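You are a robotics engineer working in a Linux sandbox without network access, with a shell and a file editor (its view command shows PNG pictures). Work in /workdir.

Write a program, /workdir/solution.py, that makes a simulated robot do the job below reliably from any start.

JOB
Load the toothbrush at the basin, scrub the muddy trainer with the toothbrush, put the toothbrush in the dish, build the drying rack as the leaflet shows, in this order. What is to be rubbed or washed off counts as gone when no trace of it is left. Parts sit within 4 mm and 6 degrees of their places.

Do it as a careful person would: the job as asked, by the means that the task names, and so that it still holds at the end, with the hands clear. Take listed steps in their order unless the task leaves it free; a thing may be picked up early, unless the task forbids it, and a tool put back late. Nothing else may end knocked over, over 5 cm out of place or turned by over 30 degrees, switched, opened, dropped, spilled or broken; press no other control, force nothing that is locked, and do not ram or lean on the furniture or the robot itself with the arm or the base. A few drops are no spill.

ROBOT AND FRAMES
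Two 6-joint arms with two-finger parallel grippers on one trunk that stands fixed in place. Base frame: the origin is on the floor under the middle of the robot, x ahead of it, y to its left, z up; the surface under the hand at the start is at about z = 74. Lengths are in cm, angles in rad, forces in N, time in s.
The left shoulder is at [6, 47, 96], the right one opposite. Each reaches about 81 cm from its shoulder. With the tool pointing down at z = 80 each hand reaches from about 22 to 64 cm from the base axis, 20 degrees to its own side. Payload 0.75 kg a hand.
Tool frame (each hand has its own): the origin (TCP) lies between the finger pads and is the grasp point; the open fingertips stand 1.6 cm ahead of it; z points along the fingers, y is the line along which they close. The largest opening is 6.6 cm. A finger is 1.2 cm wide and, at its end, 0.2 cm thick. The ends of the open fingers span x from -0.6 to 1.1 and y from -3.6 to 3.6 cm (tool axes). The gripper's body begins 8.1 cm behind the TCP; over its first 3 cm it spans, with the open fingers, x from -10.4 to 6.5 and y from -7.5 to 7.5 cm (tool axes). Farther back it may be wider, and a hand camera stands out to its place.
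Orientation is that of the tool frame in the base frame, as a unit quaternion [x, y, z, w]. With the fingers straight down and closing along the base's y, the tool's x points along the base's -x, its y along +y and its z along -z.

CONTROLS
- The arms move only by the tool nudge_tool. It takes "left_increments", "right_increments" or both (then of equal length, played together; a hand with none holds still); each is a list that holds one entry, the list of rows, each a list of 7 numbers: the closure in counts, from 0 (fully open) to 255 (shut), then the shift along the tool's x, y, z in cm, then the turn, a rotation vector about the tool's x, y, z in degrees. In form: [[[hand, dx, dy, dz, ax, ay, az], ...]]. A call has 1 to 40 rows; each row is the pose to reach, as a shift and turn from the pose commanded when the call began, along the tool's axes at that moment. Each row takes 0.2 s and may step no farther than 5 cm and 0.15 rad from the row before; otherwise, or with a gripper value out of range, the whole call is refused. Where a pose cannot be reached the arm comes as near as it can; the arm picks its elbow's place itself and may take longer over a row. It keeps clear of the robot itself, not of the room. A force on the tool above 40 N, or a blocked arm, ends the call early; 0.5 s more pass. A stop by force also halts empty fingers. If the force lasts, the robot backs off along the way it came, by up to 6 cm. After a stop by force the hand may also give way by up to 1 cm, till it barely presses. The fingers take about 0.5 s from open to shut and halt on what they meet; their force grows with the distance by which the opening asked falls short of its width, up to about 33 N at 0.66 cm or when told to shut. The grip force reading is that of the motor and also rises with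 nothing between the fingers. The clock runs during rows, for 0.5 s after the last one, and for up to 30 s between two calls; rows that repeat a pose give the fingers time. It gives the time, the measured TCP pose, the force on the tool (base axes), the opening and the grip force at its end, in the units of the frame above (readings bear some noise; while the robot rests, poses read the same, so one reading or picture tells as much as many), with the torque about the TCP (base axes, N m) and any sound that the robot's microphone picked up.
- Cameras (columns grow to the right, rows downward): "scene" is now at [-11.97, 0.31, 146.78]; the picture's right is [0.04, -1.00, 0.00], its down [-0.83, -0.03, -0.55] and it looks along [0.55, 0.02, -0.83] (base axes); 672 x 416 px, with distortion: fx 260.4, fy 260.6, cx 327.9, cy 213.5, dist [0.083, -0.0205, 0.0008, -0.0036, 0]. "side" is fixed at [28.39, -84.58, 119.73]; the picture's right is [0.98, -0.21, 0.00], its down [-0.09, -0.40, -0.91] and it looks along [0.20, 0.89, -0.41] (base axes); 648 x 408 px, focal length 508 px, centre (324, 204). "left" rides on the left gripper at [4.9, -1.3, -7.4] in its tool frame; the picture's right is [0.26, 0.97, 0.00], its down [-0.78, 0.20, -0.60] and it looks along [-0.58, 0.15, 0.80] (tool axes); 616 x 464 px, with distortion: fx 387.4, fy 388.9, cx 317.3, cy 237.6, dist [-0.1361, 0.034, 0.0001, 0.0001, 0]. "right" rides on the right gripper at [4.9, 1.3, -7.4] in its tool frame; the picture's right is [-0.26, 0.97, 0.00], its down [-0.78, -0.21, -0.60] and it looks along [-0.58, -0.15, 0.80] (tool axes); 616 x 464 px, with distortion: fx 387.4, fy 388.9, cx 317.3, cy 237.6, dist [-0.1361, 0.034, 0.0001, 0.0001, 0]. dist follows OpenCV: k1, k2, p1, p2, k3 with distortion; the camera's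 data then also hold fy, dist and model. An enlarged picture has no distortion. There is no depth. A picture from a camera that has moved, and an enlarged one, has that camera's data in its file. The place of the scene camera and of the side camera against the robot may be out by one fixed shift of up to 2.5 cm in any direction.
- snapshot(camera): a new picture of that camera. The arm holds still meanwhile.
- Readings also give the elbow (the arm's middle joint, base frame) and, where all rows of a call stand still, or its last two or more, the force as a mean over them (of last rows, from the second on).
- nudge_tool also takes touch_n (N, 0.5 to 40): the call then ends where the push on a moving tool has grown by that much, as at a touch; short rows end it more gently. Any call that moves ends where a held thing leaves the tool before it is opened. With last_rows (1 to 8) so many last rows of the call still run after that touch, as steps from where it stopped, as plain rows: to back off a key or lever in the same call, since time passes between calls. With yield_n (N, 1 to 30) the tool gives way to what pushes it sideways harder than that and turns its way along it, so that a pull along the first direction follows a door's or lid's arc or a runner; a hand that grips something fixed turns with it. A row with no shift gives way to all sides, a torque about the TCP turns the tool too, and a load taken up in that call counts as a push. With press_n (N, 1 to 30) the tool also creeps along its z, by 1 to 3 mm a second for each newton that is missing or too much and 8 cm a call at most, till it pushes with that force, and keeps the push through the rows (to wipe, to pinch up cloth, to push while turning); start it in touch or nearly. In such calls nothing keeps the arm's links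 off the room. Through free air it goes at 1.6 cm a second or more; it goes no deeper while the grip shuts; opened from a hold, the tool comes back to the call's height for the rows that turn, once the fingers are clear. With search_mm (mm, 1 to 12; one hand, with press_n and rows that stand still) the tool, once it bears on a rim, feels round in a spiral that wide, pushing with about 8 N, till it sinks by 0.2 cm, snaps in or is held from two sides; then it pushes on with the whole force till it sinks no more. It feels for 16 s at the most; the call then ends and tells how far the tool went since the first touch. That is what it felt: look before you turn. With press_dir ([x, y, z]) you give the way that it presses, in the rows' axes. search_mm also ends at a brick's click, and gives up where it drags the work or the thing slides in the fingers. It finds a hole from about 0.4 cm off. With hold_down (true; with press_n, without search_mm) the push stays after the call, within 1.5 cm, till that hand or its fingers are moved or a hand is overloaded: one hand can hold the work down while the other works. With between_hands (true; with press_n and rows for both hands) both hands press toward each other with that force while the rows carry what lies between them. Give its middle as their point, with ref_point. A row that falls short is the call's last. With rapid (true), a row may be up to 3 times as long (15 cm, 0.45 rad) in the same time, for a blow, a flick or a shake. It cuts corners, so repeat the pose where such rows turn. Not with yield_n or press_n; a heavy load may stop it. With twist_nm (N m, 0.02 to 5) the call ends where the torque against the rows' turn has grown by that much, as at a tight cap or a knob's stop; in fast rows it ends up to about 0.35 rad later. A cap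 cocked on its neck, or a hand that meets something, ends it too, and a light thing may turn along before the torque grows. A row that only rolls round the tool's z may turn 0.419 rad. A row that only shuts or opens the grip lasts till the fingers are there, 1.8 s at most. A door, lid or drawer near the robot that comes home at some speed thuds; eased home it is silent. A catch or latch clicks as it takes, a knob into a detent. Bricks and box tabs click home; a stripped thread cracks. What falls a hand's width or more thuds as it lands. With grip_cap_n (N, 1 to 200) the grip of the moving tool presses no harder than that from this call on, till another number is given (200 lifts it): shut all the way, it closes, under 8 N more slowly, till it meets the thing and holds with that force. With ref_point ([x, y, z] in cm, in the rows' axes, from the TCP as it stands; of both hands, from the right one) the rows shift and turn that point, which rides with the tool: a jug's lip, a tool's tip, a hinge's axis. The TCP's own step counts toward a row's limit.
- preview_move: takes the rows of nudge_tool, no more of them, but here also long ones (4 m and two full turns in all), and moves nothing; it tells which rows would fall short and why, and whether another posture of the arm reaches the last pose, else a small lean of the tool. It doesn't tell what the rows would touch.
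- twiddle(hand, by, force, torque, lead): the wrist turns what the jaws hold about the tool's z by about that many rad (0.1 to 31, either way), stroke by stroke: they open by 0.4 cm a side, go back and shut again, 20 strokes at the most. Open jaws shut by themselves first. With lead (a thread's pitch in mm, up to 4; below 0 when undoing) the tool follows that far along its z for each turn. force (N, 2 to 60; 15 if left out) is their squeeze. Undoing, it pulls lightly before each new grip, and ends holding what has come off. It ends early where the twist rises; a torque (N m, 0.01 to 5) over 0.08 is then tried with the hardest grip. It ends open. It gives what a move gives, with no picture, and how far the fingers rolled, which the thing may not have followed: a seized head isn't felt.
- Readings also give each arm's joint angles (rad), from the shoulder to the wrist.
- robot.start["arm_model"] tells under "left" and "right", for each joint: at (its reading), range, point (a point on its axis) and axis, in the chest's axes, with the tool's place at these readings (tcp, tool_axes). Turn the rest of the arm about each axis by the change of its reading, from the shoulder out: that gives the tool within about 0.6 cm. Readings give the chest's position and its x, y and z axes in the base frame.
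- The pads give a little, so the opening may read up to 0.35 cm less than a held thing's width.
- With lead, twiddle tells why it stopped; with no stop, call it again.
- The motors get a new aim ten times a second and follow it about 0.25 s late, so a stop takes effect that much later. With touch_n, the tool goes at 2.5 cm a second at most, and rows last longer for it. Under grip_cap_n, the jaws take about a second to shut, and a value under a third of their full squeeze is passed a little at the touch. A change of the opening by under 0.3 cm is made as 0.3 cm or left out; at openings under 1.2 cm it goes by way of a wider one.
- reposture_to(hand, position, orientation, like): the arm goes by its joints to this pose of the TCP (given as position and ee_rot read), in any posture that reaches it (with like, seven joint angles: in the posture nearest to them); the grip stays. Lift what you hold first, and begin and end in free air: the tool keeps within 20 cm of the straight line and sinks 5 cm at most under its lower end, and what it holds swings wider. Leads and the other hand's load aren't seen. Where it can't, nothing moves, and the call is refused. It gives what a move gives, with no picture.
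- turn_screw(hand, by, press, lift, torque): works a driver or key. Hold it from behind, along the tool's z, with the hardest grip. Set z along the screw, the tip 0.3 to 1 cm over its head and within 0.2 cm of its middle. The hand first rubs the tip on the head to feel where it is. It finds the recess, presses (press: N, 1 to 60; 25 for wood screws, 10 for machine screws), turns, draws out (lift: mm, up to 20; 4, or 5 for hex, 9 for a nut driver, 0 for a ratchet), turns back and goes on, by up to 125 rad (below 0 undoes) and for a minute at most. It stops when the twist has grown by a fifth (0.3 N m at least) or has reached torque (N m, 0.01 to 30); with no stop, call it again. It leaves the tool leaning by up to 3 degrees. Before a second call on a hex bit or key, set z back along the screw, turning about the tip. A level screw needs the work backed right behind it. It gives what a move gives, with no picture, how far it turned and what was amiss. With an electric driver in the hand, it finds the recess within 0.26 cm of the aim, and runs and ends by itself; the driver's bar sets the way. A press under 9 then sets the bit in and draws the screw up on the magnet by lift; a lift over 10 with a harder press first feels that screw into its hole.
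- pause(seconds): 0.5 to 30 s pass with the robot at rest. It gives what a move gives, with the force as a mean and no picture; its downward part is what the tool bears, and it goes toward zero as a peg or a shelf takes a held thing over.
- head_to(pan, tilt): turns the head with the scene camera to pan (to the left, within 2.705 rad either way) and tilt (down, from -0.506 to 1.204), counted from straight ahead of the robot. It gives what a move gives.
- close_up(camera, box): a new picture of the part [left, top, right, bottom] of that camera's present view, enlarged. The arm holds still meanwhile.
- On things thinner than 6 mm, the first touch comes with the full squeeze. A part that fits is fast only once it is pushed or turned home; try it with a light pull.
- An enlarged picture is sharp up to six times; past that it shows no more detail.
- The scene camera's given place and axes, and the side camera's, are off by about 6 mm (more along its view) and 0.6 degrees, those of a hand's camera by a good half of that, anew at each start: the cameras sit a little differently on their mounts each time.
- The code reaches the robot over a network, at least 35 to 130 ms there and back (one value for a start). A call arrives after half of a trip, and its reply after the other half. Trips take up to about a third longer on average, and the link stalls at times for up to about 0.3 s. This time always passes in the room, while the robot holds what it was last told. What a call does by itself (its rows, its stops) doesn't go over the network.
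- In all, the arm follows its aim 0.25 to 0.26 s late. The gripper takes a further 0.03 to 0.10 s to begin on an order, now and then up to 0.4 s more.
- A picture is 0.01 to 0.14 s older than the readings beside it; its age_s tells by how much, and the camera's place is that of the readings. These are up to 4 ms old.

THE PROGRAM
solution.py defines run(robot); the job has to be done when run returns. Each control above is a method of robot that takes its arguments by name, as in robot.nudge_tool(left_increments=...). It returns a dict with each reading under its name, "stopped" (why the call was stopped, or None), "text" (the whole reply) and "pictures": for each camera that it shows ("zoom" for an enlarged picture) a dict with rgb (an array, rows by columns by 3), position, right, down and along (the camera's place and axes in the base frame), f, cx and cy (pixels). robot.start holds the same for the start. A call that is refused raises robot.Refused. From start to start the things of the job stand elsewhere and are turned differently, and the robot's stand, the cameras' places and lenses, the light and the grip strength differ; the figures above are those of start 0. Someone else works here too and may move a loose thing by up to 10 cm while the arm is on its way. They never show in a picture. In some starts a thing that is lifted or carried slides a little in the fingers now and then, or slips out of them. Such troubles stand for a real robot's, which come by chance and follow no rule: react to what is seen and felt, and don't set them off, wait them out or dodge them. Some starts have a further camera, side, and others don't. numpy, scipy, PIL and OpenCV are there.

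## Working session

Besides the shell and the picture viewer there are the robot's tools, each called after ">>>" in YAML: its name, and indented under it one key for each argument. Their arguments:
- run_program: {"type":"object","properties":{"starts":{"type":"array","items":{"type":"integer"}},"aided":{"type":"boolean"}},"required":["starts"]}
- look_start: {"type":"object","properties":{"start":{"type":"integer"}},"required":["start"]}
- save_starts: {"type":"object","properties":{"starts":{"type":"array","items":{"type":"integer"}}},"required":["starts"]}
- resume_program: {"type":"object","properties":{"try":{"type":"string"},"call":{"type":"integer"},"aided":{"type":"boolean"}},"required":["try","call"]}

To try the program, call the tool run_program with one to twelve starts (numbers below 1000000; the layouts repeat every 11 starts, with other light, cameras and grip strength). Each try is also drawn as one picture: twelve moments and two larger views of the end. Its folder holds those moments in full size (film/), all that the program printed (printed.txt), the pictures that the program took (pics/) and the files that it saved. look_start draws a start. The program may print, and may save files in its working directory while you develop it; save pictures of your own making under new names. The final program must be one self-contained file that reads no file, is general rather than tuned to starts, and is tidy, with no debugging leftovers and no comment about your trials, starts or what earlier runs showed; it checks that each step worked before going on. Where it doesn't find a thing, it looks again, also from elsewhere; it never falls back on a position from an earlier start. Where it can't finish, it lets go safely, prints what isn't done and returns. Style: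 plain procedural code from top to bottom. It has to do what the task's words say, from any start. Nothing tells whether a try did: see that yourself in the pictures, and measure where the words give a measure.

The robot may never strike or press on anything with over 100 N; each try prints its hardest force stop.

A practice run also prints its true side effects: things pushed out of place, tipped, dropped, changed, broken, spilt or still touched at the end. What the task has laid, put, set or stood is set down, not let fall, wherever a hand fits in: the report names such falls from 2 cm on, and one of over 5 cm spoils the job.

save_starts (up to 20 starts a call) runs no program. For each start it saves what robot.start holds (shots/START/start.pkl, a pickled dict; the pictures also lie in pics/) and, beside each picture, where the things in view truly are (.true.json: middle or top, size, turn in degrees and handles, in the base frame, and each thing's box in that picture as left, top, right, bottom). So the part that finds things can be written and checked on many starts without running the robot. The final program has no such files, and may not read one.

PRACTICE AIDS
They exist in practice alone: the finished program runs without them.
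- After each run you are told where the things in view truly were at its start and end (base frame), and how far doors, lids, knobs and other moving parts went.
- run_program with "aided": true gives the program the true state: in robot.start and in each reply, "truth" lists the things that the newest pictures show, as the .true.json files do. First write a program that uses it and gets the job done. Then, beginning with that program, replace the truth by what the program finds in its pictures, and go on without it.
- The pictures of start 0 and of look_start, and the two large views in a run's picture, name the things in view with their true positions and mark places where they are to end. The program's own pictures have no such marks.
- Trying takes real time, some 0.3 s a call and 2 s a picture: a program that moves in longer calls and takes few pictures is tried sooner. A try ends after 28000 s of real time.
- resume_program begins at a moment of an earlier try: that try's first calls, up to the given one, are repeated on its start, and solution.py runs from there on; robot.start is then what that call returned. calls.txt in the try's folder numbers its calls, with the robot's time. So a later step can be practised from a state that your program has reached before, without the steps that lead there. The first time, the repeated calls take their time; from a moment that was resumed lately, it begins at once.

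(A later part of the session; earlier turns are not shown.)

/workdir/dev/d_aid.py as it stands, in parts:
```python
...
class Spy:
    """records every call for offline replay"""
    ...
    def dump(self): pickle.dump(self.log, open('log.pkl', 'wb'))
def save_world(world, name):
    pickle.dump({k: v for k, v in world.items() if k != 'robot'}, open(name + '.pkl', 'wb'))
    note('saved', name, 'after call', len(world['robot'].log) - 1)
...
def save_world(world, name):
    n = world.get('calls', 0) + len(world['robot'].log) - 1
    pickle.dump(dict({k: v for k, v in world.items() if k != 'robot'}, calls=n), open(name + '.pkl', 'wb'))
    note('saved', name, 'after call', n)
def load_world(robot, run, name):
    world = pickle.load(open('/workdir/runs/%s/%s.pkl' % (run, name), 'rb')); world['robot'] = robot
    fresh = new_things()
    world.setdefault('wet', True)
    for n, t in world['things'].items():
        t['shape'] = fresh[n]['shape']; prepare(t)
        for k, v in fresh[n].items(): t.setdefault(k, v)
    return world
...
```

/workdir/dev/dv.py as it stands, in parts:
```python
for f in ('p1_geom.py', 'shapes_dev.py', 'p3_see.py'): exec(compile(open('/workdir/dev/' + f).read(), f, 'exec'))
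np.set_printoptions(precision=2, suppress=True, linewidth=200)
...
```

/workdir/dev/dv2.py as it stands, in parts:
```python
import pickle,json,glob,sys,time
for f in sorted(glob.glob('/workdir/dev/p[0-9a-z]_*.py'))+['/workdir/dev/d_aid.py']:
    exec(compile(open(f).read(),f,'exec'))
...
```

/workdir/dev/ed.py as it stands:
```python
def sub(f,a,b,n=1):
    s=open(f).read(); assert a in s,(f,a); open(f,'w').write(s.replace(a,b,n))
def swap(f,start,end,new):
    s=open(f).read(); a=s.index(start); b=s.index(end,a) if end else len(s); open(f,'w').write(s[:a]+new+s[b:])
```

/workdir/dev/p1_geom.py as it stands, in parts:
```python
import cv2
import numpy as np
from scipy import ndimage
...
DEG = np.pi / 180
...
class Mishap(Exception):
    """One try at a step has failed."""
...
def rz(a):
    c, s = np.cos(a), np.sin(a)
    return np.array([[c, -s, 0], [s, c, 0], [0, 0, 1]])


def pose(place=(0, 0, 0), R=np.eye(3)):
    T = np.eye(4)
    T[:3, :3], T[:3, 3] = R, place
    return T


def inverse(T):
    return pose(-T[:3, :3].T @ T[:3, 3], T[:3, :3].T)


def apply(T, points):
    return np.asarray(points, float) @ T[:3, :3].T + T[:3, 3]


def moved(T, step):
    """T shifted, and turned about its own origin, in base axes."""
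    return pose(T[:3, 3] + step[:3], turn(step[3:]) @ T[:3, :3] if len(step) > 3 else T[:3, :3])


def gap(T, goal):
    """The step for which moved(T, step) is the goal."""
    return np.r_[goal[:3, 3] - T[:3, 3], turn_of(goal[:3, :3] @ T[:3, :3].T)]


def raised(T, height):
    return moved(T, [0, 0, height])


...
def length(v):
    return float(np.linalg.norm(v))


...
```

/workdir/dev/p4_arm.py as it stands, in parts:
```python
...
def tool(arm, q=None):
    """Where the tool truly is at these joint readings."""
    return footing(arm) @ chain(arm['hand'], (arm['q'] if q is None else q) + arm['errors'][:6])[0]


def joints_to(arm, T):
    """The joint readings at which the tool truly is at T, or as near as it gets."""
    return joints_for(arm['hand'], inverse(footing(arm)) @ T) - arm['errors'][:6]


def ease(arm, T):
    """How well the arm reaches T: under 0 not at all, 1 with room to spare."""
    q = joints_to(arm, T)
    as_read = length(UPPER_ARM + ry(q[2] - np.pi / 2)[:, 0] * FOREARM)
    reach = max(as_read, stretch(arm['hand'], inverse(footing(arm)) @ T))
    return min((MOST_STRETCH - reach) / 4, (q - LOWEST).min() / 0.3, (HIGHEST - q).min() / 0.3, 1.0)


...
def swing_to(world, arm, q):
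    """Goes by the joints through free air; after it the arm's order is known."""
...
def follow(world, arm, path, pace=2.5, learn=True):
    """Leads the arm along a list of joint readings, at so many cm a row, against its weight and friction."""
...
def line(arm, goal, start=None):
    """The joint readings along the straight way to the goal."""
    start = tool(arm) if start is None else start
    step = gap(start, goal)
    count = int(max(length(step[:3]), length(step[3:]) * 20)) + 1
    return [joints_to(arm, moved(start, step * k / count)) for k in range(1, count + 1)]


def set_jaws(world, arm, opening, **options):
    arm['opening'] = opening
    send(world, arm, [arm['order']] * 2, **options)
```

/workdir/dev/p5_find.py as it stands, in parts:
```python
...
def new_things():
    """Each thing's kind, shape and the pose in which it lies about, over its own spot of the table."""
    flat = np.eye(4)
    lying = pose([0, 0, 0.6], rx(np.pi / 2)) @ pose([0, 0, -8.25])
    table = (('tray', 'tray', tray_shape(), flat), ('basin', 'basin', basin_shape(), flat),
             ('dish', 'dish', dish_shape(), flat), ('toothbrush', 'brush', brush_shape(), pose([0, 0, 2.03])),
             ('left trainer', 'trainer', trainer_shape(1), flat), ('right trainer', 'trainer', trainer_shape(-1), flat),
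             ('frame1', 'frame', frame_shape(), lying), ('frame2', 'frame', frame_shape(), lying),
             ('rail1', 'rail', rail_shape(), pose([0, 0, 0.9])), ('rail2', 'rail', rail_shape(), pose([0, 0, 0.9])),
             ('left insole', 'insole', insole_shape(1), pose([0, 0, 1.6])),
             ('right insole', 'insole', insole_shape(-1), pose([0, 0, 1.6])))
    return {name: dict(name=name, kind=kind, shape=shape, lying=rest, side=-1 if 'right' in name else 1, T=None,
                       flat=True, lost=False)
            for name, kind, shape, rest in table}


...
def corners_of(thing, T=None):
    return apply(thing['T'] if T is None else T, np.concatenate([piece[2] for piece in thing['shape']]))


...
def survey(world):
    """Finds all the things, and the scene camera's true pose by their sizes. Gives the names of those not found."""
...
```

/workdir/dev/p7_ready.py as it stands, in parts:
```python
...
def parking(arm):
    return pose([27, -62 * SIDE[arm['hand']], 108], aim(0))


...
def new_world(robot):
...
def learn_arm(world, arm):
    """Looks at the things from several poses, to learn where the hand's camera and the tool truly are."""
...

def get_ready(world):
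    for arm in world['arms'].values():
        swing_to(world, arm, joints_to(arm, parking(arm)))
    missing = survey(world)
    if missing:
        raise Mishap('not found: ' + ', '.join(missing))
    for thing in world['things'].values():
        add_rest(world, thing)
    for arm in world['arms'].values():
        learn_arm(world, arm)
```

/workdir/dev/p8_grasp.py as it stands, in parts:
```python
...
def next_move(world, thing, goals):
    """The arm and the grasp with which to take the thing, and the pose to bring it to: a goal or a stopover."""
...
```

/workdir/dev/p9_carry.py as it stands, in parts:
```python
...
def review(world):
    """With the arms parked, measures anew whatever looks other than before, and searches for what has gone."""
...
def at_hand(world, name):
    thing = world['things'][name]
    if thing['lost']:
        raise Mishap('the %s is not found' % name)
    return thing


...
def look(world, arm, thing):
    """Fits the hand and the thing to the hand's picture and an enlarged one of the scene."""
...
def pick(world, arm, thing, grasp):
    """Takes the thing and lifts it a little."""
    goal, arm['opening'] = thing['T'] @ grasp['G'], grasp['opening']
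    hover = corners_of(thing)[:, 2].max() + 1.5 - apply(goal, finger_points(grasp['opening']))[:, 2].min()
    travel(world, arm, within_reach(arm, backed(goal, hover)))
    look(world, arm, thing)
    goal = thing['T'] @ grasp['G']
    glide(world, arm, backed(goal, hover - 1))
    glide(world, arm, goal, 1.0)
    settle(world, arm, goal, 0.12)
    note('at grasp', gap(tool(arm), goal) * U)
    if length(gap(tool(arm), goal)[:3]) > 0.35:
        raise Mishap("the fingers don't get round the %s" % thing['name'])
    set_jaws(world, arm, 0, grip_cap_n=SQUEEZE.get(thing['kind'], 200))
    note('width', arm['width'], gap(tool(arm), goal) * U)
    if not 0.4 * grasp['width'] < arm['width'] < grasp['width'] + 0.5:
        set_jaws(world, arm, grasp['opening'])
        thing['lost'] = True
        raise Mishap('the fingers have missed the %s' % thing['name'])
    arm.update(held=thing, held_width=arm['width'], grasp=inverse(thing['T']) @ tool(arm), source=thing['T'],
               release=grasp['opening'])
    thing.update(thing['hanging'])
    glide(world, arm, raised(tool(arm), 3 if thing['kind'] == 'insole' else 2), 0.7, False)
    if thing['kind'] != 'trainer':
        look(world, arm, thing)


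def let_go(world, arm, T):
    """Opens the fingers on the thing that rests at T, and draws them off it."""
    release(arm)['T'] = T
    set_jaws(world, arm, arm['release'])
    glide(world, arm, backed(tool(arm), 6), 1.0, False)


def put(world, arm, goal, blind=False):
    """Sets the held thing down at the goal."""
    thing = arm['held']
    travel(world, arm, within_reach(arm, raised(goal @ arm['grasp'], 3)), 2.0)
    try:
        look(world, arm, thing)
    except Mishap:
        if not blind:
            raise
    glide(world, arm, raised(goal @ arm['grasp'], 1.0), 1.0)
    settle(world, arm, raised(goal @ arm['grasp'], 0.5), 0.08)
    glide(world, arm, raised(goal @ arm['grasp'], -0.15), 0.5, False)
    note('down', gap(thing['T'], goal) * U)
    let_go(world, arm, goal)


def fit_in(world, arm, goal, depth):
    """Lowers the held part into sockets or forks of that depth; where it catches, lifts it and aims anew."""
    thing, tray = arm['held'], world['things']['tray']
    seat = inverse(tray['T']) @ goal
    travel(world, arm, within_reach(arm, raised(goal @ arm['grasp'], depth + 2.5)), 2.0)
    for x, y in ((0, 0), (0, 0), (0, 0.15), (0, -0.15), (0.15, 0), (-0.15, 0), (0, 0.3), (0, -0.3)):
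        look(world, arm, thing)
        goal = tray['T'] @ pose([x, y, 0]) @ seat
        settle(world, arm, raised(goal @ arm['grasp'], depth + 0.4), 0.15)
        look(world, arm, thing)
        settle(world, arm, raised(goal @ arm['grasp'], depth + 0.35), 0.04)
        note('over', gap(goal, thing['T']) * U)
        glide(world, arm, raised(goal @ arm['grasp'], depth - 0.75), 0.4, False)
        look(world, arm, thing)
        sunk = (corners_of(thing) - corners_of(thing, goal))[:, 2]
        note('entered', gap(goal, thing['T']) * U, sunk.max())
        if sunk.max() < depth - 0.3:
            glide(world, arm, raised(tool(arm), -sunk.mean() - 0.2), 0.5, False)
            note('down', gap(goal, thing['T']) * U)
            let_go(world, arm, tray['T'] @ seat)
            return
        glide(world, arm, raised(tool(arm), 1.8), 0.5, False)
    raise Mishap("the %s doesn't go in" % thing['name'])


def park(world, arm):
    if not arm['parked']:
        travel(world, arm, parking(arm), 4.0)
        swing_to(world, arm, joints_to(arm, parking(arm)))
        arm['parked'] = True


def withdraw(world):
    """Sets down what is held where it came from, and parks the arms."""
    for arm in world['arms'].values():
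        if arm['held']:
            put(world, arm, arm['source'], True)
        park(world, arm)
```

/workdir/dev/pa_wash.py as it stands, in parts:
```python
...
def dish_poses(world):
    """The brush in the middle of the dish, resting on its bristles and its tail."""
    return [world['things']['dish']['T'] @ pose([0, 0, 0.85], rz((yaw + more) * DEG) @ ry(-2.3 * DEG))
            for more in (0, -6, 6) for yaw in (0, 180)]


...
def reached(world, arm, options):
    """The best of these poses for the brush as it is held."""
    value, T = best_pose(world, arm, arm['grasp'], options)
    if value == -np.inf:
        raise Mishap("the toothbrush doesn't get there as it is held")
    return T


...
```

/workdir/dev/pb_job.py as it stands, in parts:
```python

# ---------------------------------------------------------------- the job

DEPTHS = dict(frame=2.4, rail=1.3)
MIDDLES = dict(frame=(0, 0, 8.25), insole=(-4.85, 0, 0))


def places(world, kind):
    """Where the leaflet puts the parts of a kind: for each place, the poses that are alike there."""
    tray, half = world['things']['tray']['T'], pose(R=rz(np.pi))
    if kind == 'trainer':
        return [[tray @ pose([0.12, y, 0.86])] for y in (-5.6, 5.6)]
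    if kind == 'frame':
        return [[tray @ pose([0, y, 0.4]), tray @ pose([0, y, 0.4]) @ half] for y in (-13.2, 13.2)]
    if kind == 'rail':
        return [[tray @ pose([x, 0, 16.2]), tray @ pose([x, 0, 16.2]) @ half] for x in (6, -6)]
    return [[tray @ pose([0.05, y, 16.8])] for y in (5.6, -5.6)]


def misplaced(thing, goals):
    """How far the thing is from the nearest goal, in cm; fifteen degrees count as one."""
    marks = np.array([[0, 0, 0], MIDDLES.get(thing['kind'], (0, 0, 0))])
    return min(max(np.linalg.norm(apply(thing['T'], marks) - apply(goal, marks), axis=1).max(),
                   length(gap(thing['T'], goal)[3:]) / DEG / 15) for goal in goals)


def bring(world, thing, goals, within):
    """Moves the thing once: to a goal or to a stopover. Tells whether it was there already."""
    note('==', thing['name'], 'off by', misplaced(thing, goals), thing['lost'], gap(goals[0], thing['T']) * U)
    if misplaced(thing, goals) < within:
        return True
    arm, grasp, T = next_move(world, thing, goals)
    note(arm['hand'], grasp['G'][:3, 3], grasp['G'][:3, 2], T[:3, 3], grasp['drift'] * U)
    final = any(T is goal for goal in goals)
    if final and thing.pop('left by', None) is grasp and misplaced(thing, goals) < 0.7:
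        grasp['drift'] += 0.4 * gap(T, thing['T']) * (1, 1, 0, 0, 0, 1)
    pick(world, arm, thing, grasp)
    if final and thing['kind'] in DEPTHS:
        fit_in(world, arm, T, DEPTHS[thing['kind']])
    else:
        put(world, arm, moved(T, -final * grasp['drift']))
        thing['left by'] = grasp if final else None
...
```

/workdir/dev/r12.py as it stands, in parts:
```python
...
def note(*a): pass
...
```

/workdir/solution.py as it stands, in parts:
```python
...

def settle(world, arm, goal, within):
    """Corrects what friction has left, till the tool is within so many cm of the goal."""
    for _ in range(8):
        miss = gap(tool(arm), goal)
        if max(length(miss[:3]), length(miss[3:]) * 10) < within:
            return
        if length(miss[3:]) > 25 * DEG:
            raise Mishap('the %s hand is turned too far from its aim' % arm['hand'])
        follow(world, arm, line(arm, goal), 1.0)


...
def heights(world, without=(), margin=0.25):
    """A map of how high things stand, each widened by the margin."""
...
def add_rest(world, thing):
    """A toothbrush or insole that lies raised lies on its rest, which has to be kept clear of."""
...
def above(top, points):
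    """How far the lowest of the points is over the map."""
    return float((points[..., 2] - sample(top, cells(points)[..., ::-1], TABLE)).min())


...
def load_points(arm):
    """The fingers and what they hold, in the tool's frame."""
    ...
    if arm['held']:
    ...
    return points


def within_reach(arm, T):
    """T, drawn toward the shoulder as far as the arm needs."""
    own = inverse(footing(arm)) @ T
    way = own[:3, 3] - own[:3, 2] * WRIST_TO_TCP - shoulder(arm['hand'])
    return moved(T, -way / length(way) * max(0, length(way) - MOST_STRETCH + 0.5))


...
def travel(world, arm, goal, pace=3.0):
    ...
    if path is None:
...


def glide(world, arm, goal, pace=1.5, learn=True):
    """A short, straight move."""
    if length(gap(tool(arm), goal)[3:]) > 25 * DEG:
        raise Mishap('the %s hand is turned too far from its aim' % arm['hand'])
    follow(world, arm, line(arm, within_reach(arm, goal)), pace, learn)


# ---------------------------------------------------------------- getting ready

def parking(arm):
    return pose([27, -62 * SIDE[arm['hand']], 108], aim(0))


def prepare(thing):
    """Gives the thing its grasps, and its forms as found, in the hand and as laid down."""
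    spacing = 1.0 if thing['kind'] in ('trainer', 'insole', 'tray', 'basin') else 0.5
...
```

View /workdir/start0/pics/000_scene.png

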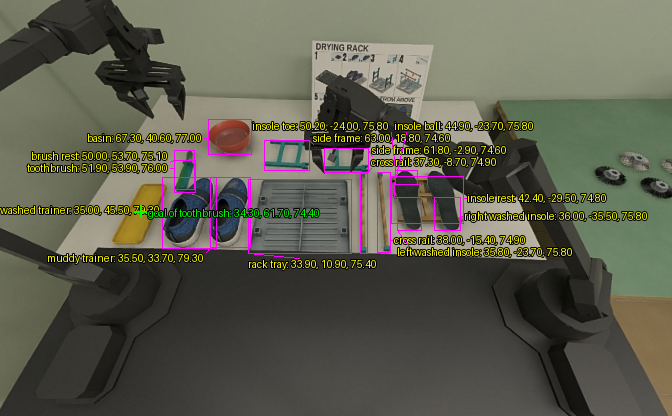

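```bash
cd /workdir/dev; cp -r ../dev /tmp/dev_ctx6_start 2>/dev/null; cat > /tmp/e1.py <<'EOF'
exec(open('/workdir/dev/ed.py').read())
sub('p6_plan.py','''def within_reach(arm, T):
    """T, drawn toward the shoulder as far as the arm needs."""''','''def within_reach(arm, T, spare=0.5):
    """T, drawn toward the shoulder as far as the arm needs."""''')
sub('p6_plan.py','MOST_STRETCH + 0.5))','MOST_STRETCH + spare))')
sub('p6_plan.py','''def glide(world, arm, goal, pace=1.5, learn=True):
    """A short, straight move."""
    if length(gap(tool(arm), goal)[3:]) > 25 * DEG:
        raise Mishap('the %s hand is turned too far from its aim' % arm['hand'])
    follow(world, arm, line(arm, within_reach(arm, goal)), pace, learn)
''','''def glide(world, arm, goal, pace=1.5, learn=True):
    """A short, straight move."""
    if length(gap(tool(arm), goal)[3:]) > 25 * DEG:
        raise Mishap('the %s hand is turned too far from its aim' % arm['hand'])
    follow(world, arm, line(arm, within_reach(arm, goal, 0.1)), pace, learn)


def settle(world, arm, goal, within):
    """Corrects what friction has left, till the tool is within so many cm of the goal."""
    for _ in range(8):
        miss = gap(tool(arm), within_reach(arm, goal, 0.1))
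        if max(length(miss[:3]), length(miss[3:]) * 10) < within:
            return
        glide(world, arm, goal, 1.0)
''')
swap('p4_arm.py','def settle(','def set_jaws(','')
sub('p9_carry.py','''    arm.update(held=thing, held_width=arm['width'], grasp=inverse(thing['T']) @ tool(arm), source=thing['T'],
               release=grasp['opening'])
''','''    arm.update(held=thing, held_width=arm['width'], grasp=inverse(thing['T']) @ tool(arm), source=thing['T'],
               chosen=grasp)
''')
sub('p9_carry.py',"set_jaws(world, arm, arm['release'])","set_jaws(world, arm, arm['chosen']['opening'])")
swap('p9_carry.py','def put(','def fit_in(','''def leaving(arm, goal):
    """The tool's pose for the held thing at the goal. Out of reach, the support turns it back to how it was taken."""
    T = goal @ arm['grasp']
    as_taken = pose(T[:3, 3], (goal @ arm['chosen']['G'])[:3, :3])
    return T if ease(arm, T) > min(0.25, ease(arm, as_taken) - 0.08) else as_taken


def put(world, arm, goal, blind=False):
    """Sets the held thing down at the goal."""
    thing = arm['held']
    low = (corners_of(thing, goal) - corners_of(thing, leaving(arm, goal) @ inverse(arm['grasp'])))[:, 2].max()
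    travel(world, arm, within_reach(arm, raised(leaving(arm, goal), 3 + low)), 2.0)
    try:
        look(world, arm, thing)
    except Mishap:
        if not blind:
            raise
    T = leaving(arm, goal)
    glide(world, arm, raised(T, 1.0), 1.0)
    settle(world, arm, raised(T, 0.5), 0.08)
    glide(world, arm, raised(T, -0.15), 0.5, False)
    if tool(arm)[2, 3] > T[2, 3] + 0.3:
        glide(world, arm, raised(T, -0.15), 0.5, False)
    note('down', gap(thing['T'], goal) * U, low)
    let_go(world, arm, goal)


''')
sub('pb_job.py','pose([0.05, y, 16.8])','pose([-0.08, y, 16.8])')
EOF
python3 /tmp/e1.py; cat pb_job.py | sed -n 40,80p
```

```text
        fit_in(world, arm, T, DEPTHS[thing['kind']])
    else:
        put(world, arm, moved(T, -final * grasp['drift']))
        thing['left by'] = grasp if final else None
    return False


def put_brush_away(world):
    at_hand(world, 'dish')
    return bring(world, at_hand(world, 'toothbrush'), dish_poses(world), 1.2)


def place_part(world, name, number):
    thing, _ = at_hand(world, name), at_hand(world, 'tray')
    thing['tries'] = thing.get('tries', 0) + 1
    within = 0.3 if thing['kind'] in DEPTHS else min(0.18 + 0.02 * thing['tries'], 0.34)
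    return bring(world, thing, places(world, thing['kind'])[number], within)


def persist(world, step, *arguments):
    """Tries a step till it tells that it is done."""
    for _ in range(10):
        try:
            withdraw(world)
            review(world)
            if step(world, *arguments):
                return True
        except Mishap as mishap:
            print('Trying again:', mishap)
            note('MISHAP', mishap)
    return False


def steps_of_job(world):
    frames = sorted(('frame1', 'frame2'), key=lambda name: world['things'][name]['T'][1, 3])
    rails = sorted(('rail1', 'rail2'), key=lambda name: -world['things'][name]['T'][1, 3])
    parts = ('right trainer', 'left trainer', *frames, *rails, 'left insole', 'right insole')
    return [('loading the toothbrush', load_brush), ('scrubbing the trainer', scrub),
            ('putting the toothbrush in the dish', put_brush_away)] + [
        ('placing the ' + name, place_part, name, number % 2) for number, name in enumerate(parts)]
```

```bash
cd /workdir/dev; cat > /tmp/e2.py <<'EOF'
exec(open('/workdir/dev/ed.py').read())
open('pb_job.py','w').write('''

# ---------------------------------------------------------------- the job

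DEPTHS = dict(frame=2.4, rail=1.3)
MIDDLES = dict(frame=(0, 0, 8.25), insole=(-4.85, 0, 0))
# The kinds of part that keep a thing from being taken out again.
COVERED_BY = dict(brush=(), trainer=('rail',), frame=('rail',), rail=('insole',), insole=())


def in_order(world):
    """The things to be placed, in the order of the task and the leaflet, each given its place on the tray."""
    things = world['things']
    frames = sorted((things['frame1'], things['frame2']), key=lambda frame: frame['T'][1, 3])
    rails = sorted((things['rail1'], things['rail2']), key=lambda rail: -rail['T'][1, 3])
    parts = [things['right trainer'], things['left trainer'], *frames, *rails, things['left insole'], things['right insole']]
    places = ((0.12, -5.6, 0.86), (0.12, 5.6, 0.86), (0, -13.2, 0.4), (0, 13.2, 0.4), (6, 0, 16.2), (-6, 0, 16.2),
              (-0.08, 5.6, 16.8), (-0.08, -5.6, 16.8))
    for part, place in zip(parts, places):
        part['place'] = pose(place)
    return [things['toothbrush']] + parts


def goals_of(world, thing):
    """The poses that are alike at the thing's place."""
    if thing['kind'] == 'brush':
        return dish_poses(world)
    T = world['things']['tray']['T'] @ thing['place']
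    return [T, T @ pose(R=rz(np.pi))] if thing['kind'] in DEPTHS else [T]


def misplaced(world, thing):
    """How far the thing is from its place, in cm; fifteen degrees count as one. The dish leaves more room."""
    marks = np.array([[0, 0, 0], MIDDLES.get(thing['kind'], (0, 0, 0))])
    return min(max(np.linalg.norm(apply(thing['T'], marks) - apply(goal, marks), axis=1).max(),
                   length(gap(thing['T'], goal)[3:]) / DEG / 15)
               for goal in goals_of(world, thing)) / (5 if thing['kind'] == 'brush' else 1)


def in_place(world, thing):
    return not thing['lost'] and misplaced(world, thing) < 0.4


def bring(world, thing):
    """Moves the thing once: to its place or to a stopover. Tells whether it was well in its place already."""
    at_hand(world, thing['name'])
    at_hand(world, 'dish' if thing['kind'] == 'brush' else 'tray')
    goals, off = goals_of(world, thing), misplaced(world, thing)
    note('==', thing['name'], 'off by', off, thing['lost'], gap(goals[0], thing['T']) * U)
    if off < (0.3 if thing['kind'] in DEPTHS else min(0.2 + 0.02 * thing['moves'], 0.34)):
        return True
    arm, grasp, T = next_move(world, thing, goals)
    note(arm['hand'], grasp['G'][:3, 3], grasp['G'][:3, 2], T[:3, 3], grasp['drift'] * U)
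    final = any(T is goal for goal in goals)
    if final and thing.pop('left by', None) is grasp and off < 0.7:
        grasp['drift'] += 0.4 * gap(T, thing['T']) * (1, 1, 0, 0, 0, 1)
    thing['moves'] += 1
    pick(world, arm, thing, grasp)
    if final and thing['kind'] in DEPTHS:
        fit_in(world, arm, T, DEPTHS[thing['kind']])
    else:
        put(world, arm, moved(T, -final * grasp['drift']))
        thing['left by'] = grasp if final else None
    return False


def persist(world, step, *arguments):
    """Tries a step till it tells that it is done."""
    for _ in range(12):
        try:
            withdraw(world)
            review(world)
            if step(world, *arguments):
                return True
        except (Mishap, world['robot'].Refused) as mishap:
            print('Trying again:', mishap)
            note('MISHAP', mishap)
    return False


def build(world, order):
    """Places the things one by one, and puts right what has been disturbed while it can still be reached."""
    for count, thing in enumerate(order):
        if not persist(world, bring, thing) and not in_place(world, thing):
            return
        for earlier in order[:count]:
            covered = any(other['kind'] in COVERED_BY[earlier['kind']] for other in order[:count + 1])
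            if not covered and not in_place(world, earlier):
                persist(world, bring, earlier)
        save_world(world, 'w%d' % (count + 3))


def clear_hands(world):
    """Leaves the hands empty and away from the things. What can't be taken back is set down where it is."""
    for _ in range(4):
        try:
            withdraw(world)
            return
        except (Mishap, world['robot'].Refused):
            for arm in world['arms'].values():
                with contextlib.suppress(Mishap, world['robot'].Refused):
                    set_down_here(world, arm)


def run(robot):
    robot = Spy(robot)
    world = new_world(robot)
    undone = ['loading the toothbrush', 'scrubbing the trainer', 'putting the toothbrush in the dish', 'building the rack']
    try:
        if get_ready(world):
            order = in_order(world)
            save_world(world, 'w0')
            if persist(world, load_brush):
                del undone[0]
                save_world(world, 'w1')
                if persist(world, scrub):
                    save_world(world, 'w2')
                    build(world, order)
                    undone = ['placing the ' + thing['name'] for thing in order if not in_place(world, thing)]
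    finally:
        clear_hands(world)
        robot.snapshot(camera='scene'); robot.dump()
    print('Not done: ' + ', '.join(undone) if undone else 'All done.')
''')
sub('p1_geom.py','import cv2\n','import contextlib\n\nimport cv2\n')
sub('p5_find.py','flat=True, lost=False)','flat=True, lost=False, moves=0)')
sub('p9_carry.py','def park(world, arm):','''def set_down_here(world, arm):
    thing = arm['held']
    if thing:
        drop = above(heights(world, [thing]), np.r_[apply(thing['T'], thing['skin']), apply(tool(arm), load_points(arm))])
        glide(world, arm, raised(tool(arm), -drop), 0.5, False)
        let_go(world, arm, thing['T'])


def park(world, arm):''')
sub('p9_carry.py','np.r_[apply(thing[\'T\'], thing[\'skin\']), apply(tool(arm), load_points(arm))]','apply(tool(arm), load_points(arm))')
swap('p7_ready.py','def get_ready(',None,'''def get_ready(world):
    for arm in world['arms'].values():
        swing_to(world, arm, joints_to(arm, parking(arm)))
    missing = survey(world)
    if missing:
        print('Not found: ' + ', '.join(missing))
        return False
    for thing in world['things'].values():
        add_rest(world, thing)
    for arm in world['arms'].values():
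        learn_arm(world, arm)
    return True
''')
EOF
python3 /tmp/e2.py; cat > t_dev.py <<'EOF'
RESUME = None
if RESUME:
  def run(robot):
    robot = Spy(robot)
    try:
        world = load_world(robot, *RESUME); k = int(RESUME[1][1:])
        order = sorted([t for t in world['things'].values() if 'place' in t], key=lambda t: 0)
        order = [world['things'][n] for n in world['order']]
        if k < 1: persist(world, load_brush)
        if k < 2: persist(world, scrub)
        build(world, order)
        print([t['name'] for t in order if not in_place(world, t)])
        clear_hands(world); robot.snapshot(camera='scene')
    finally: robot.dump()
EOF
python3 - <<'EOF'
exec(open('/workdir/dev/ed.py').read())
sub('/workdir/dev/d_aid.py',"def load_world(robot, run, name):","""plain_in_order = in_order
def in_order(world):
    order = plain_in_order(world); world['order'] = [t['name'] for t in order]; return order
def load_world(robot, run, name):""")
EOF
./build.sh d_aid.py t_dev.py; grep -n "settle\|'release'" p*.py
```

```text
1883 ../solution.py
p6_plan.py:135:def settle(world, arm, goal, within):
p9_carry.py:112:    settle(world, arm, goal, 0.12)
p9_carry.py:156:    settle(world, arm, raised(T, 0.5), 0.08)
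p9_carry.py:172:        settle(world, arm, raised(goal @ arm['grasp'], depth + 0.4), 0.15)
p9_carry.py:174:        settle(world, arm, raised(goal @ arm['grasp'], depth + 0.35), 0.04)
```

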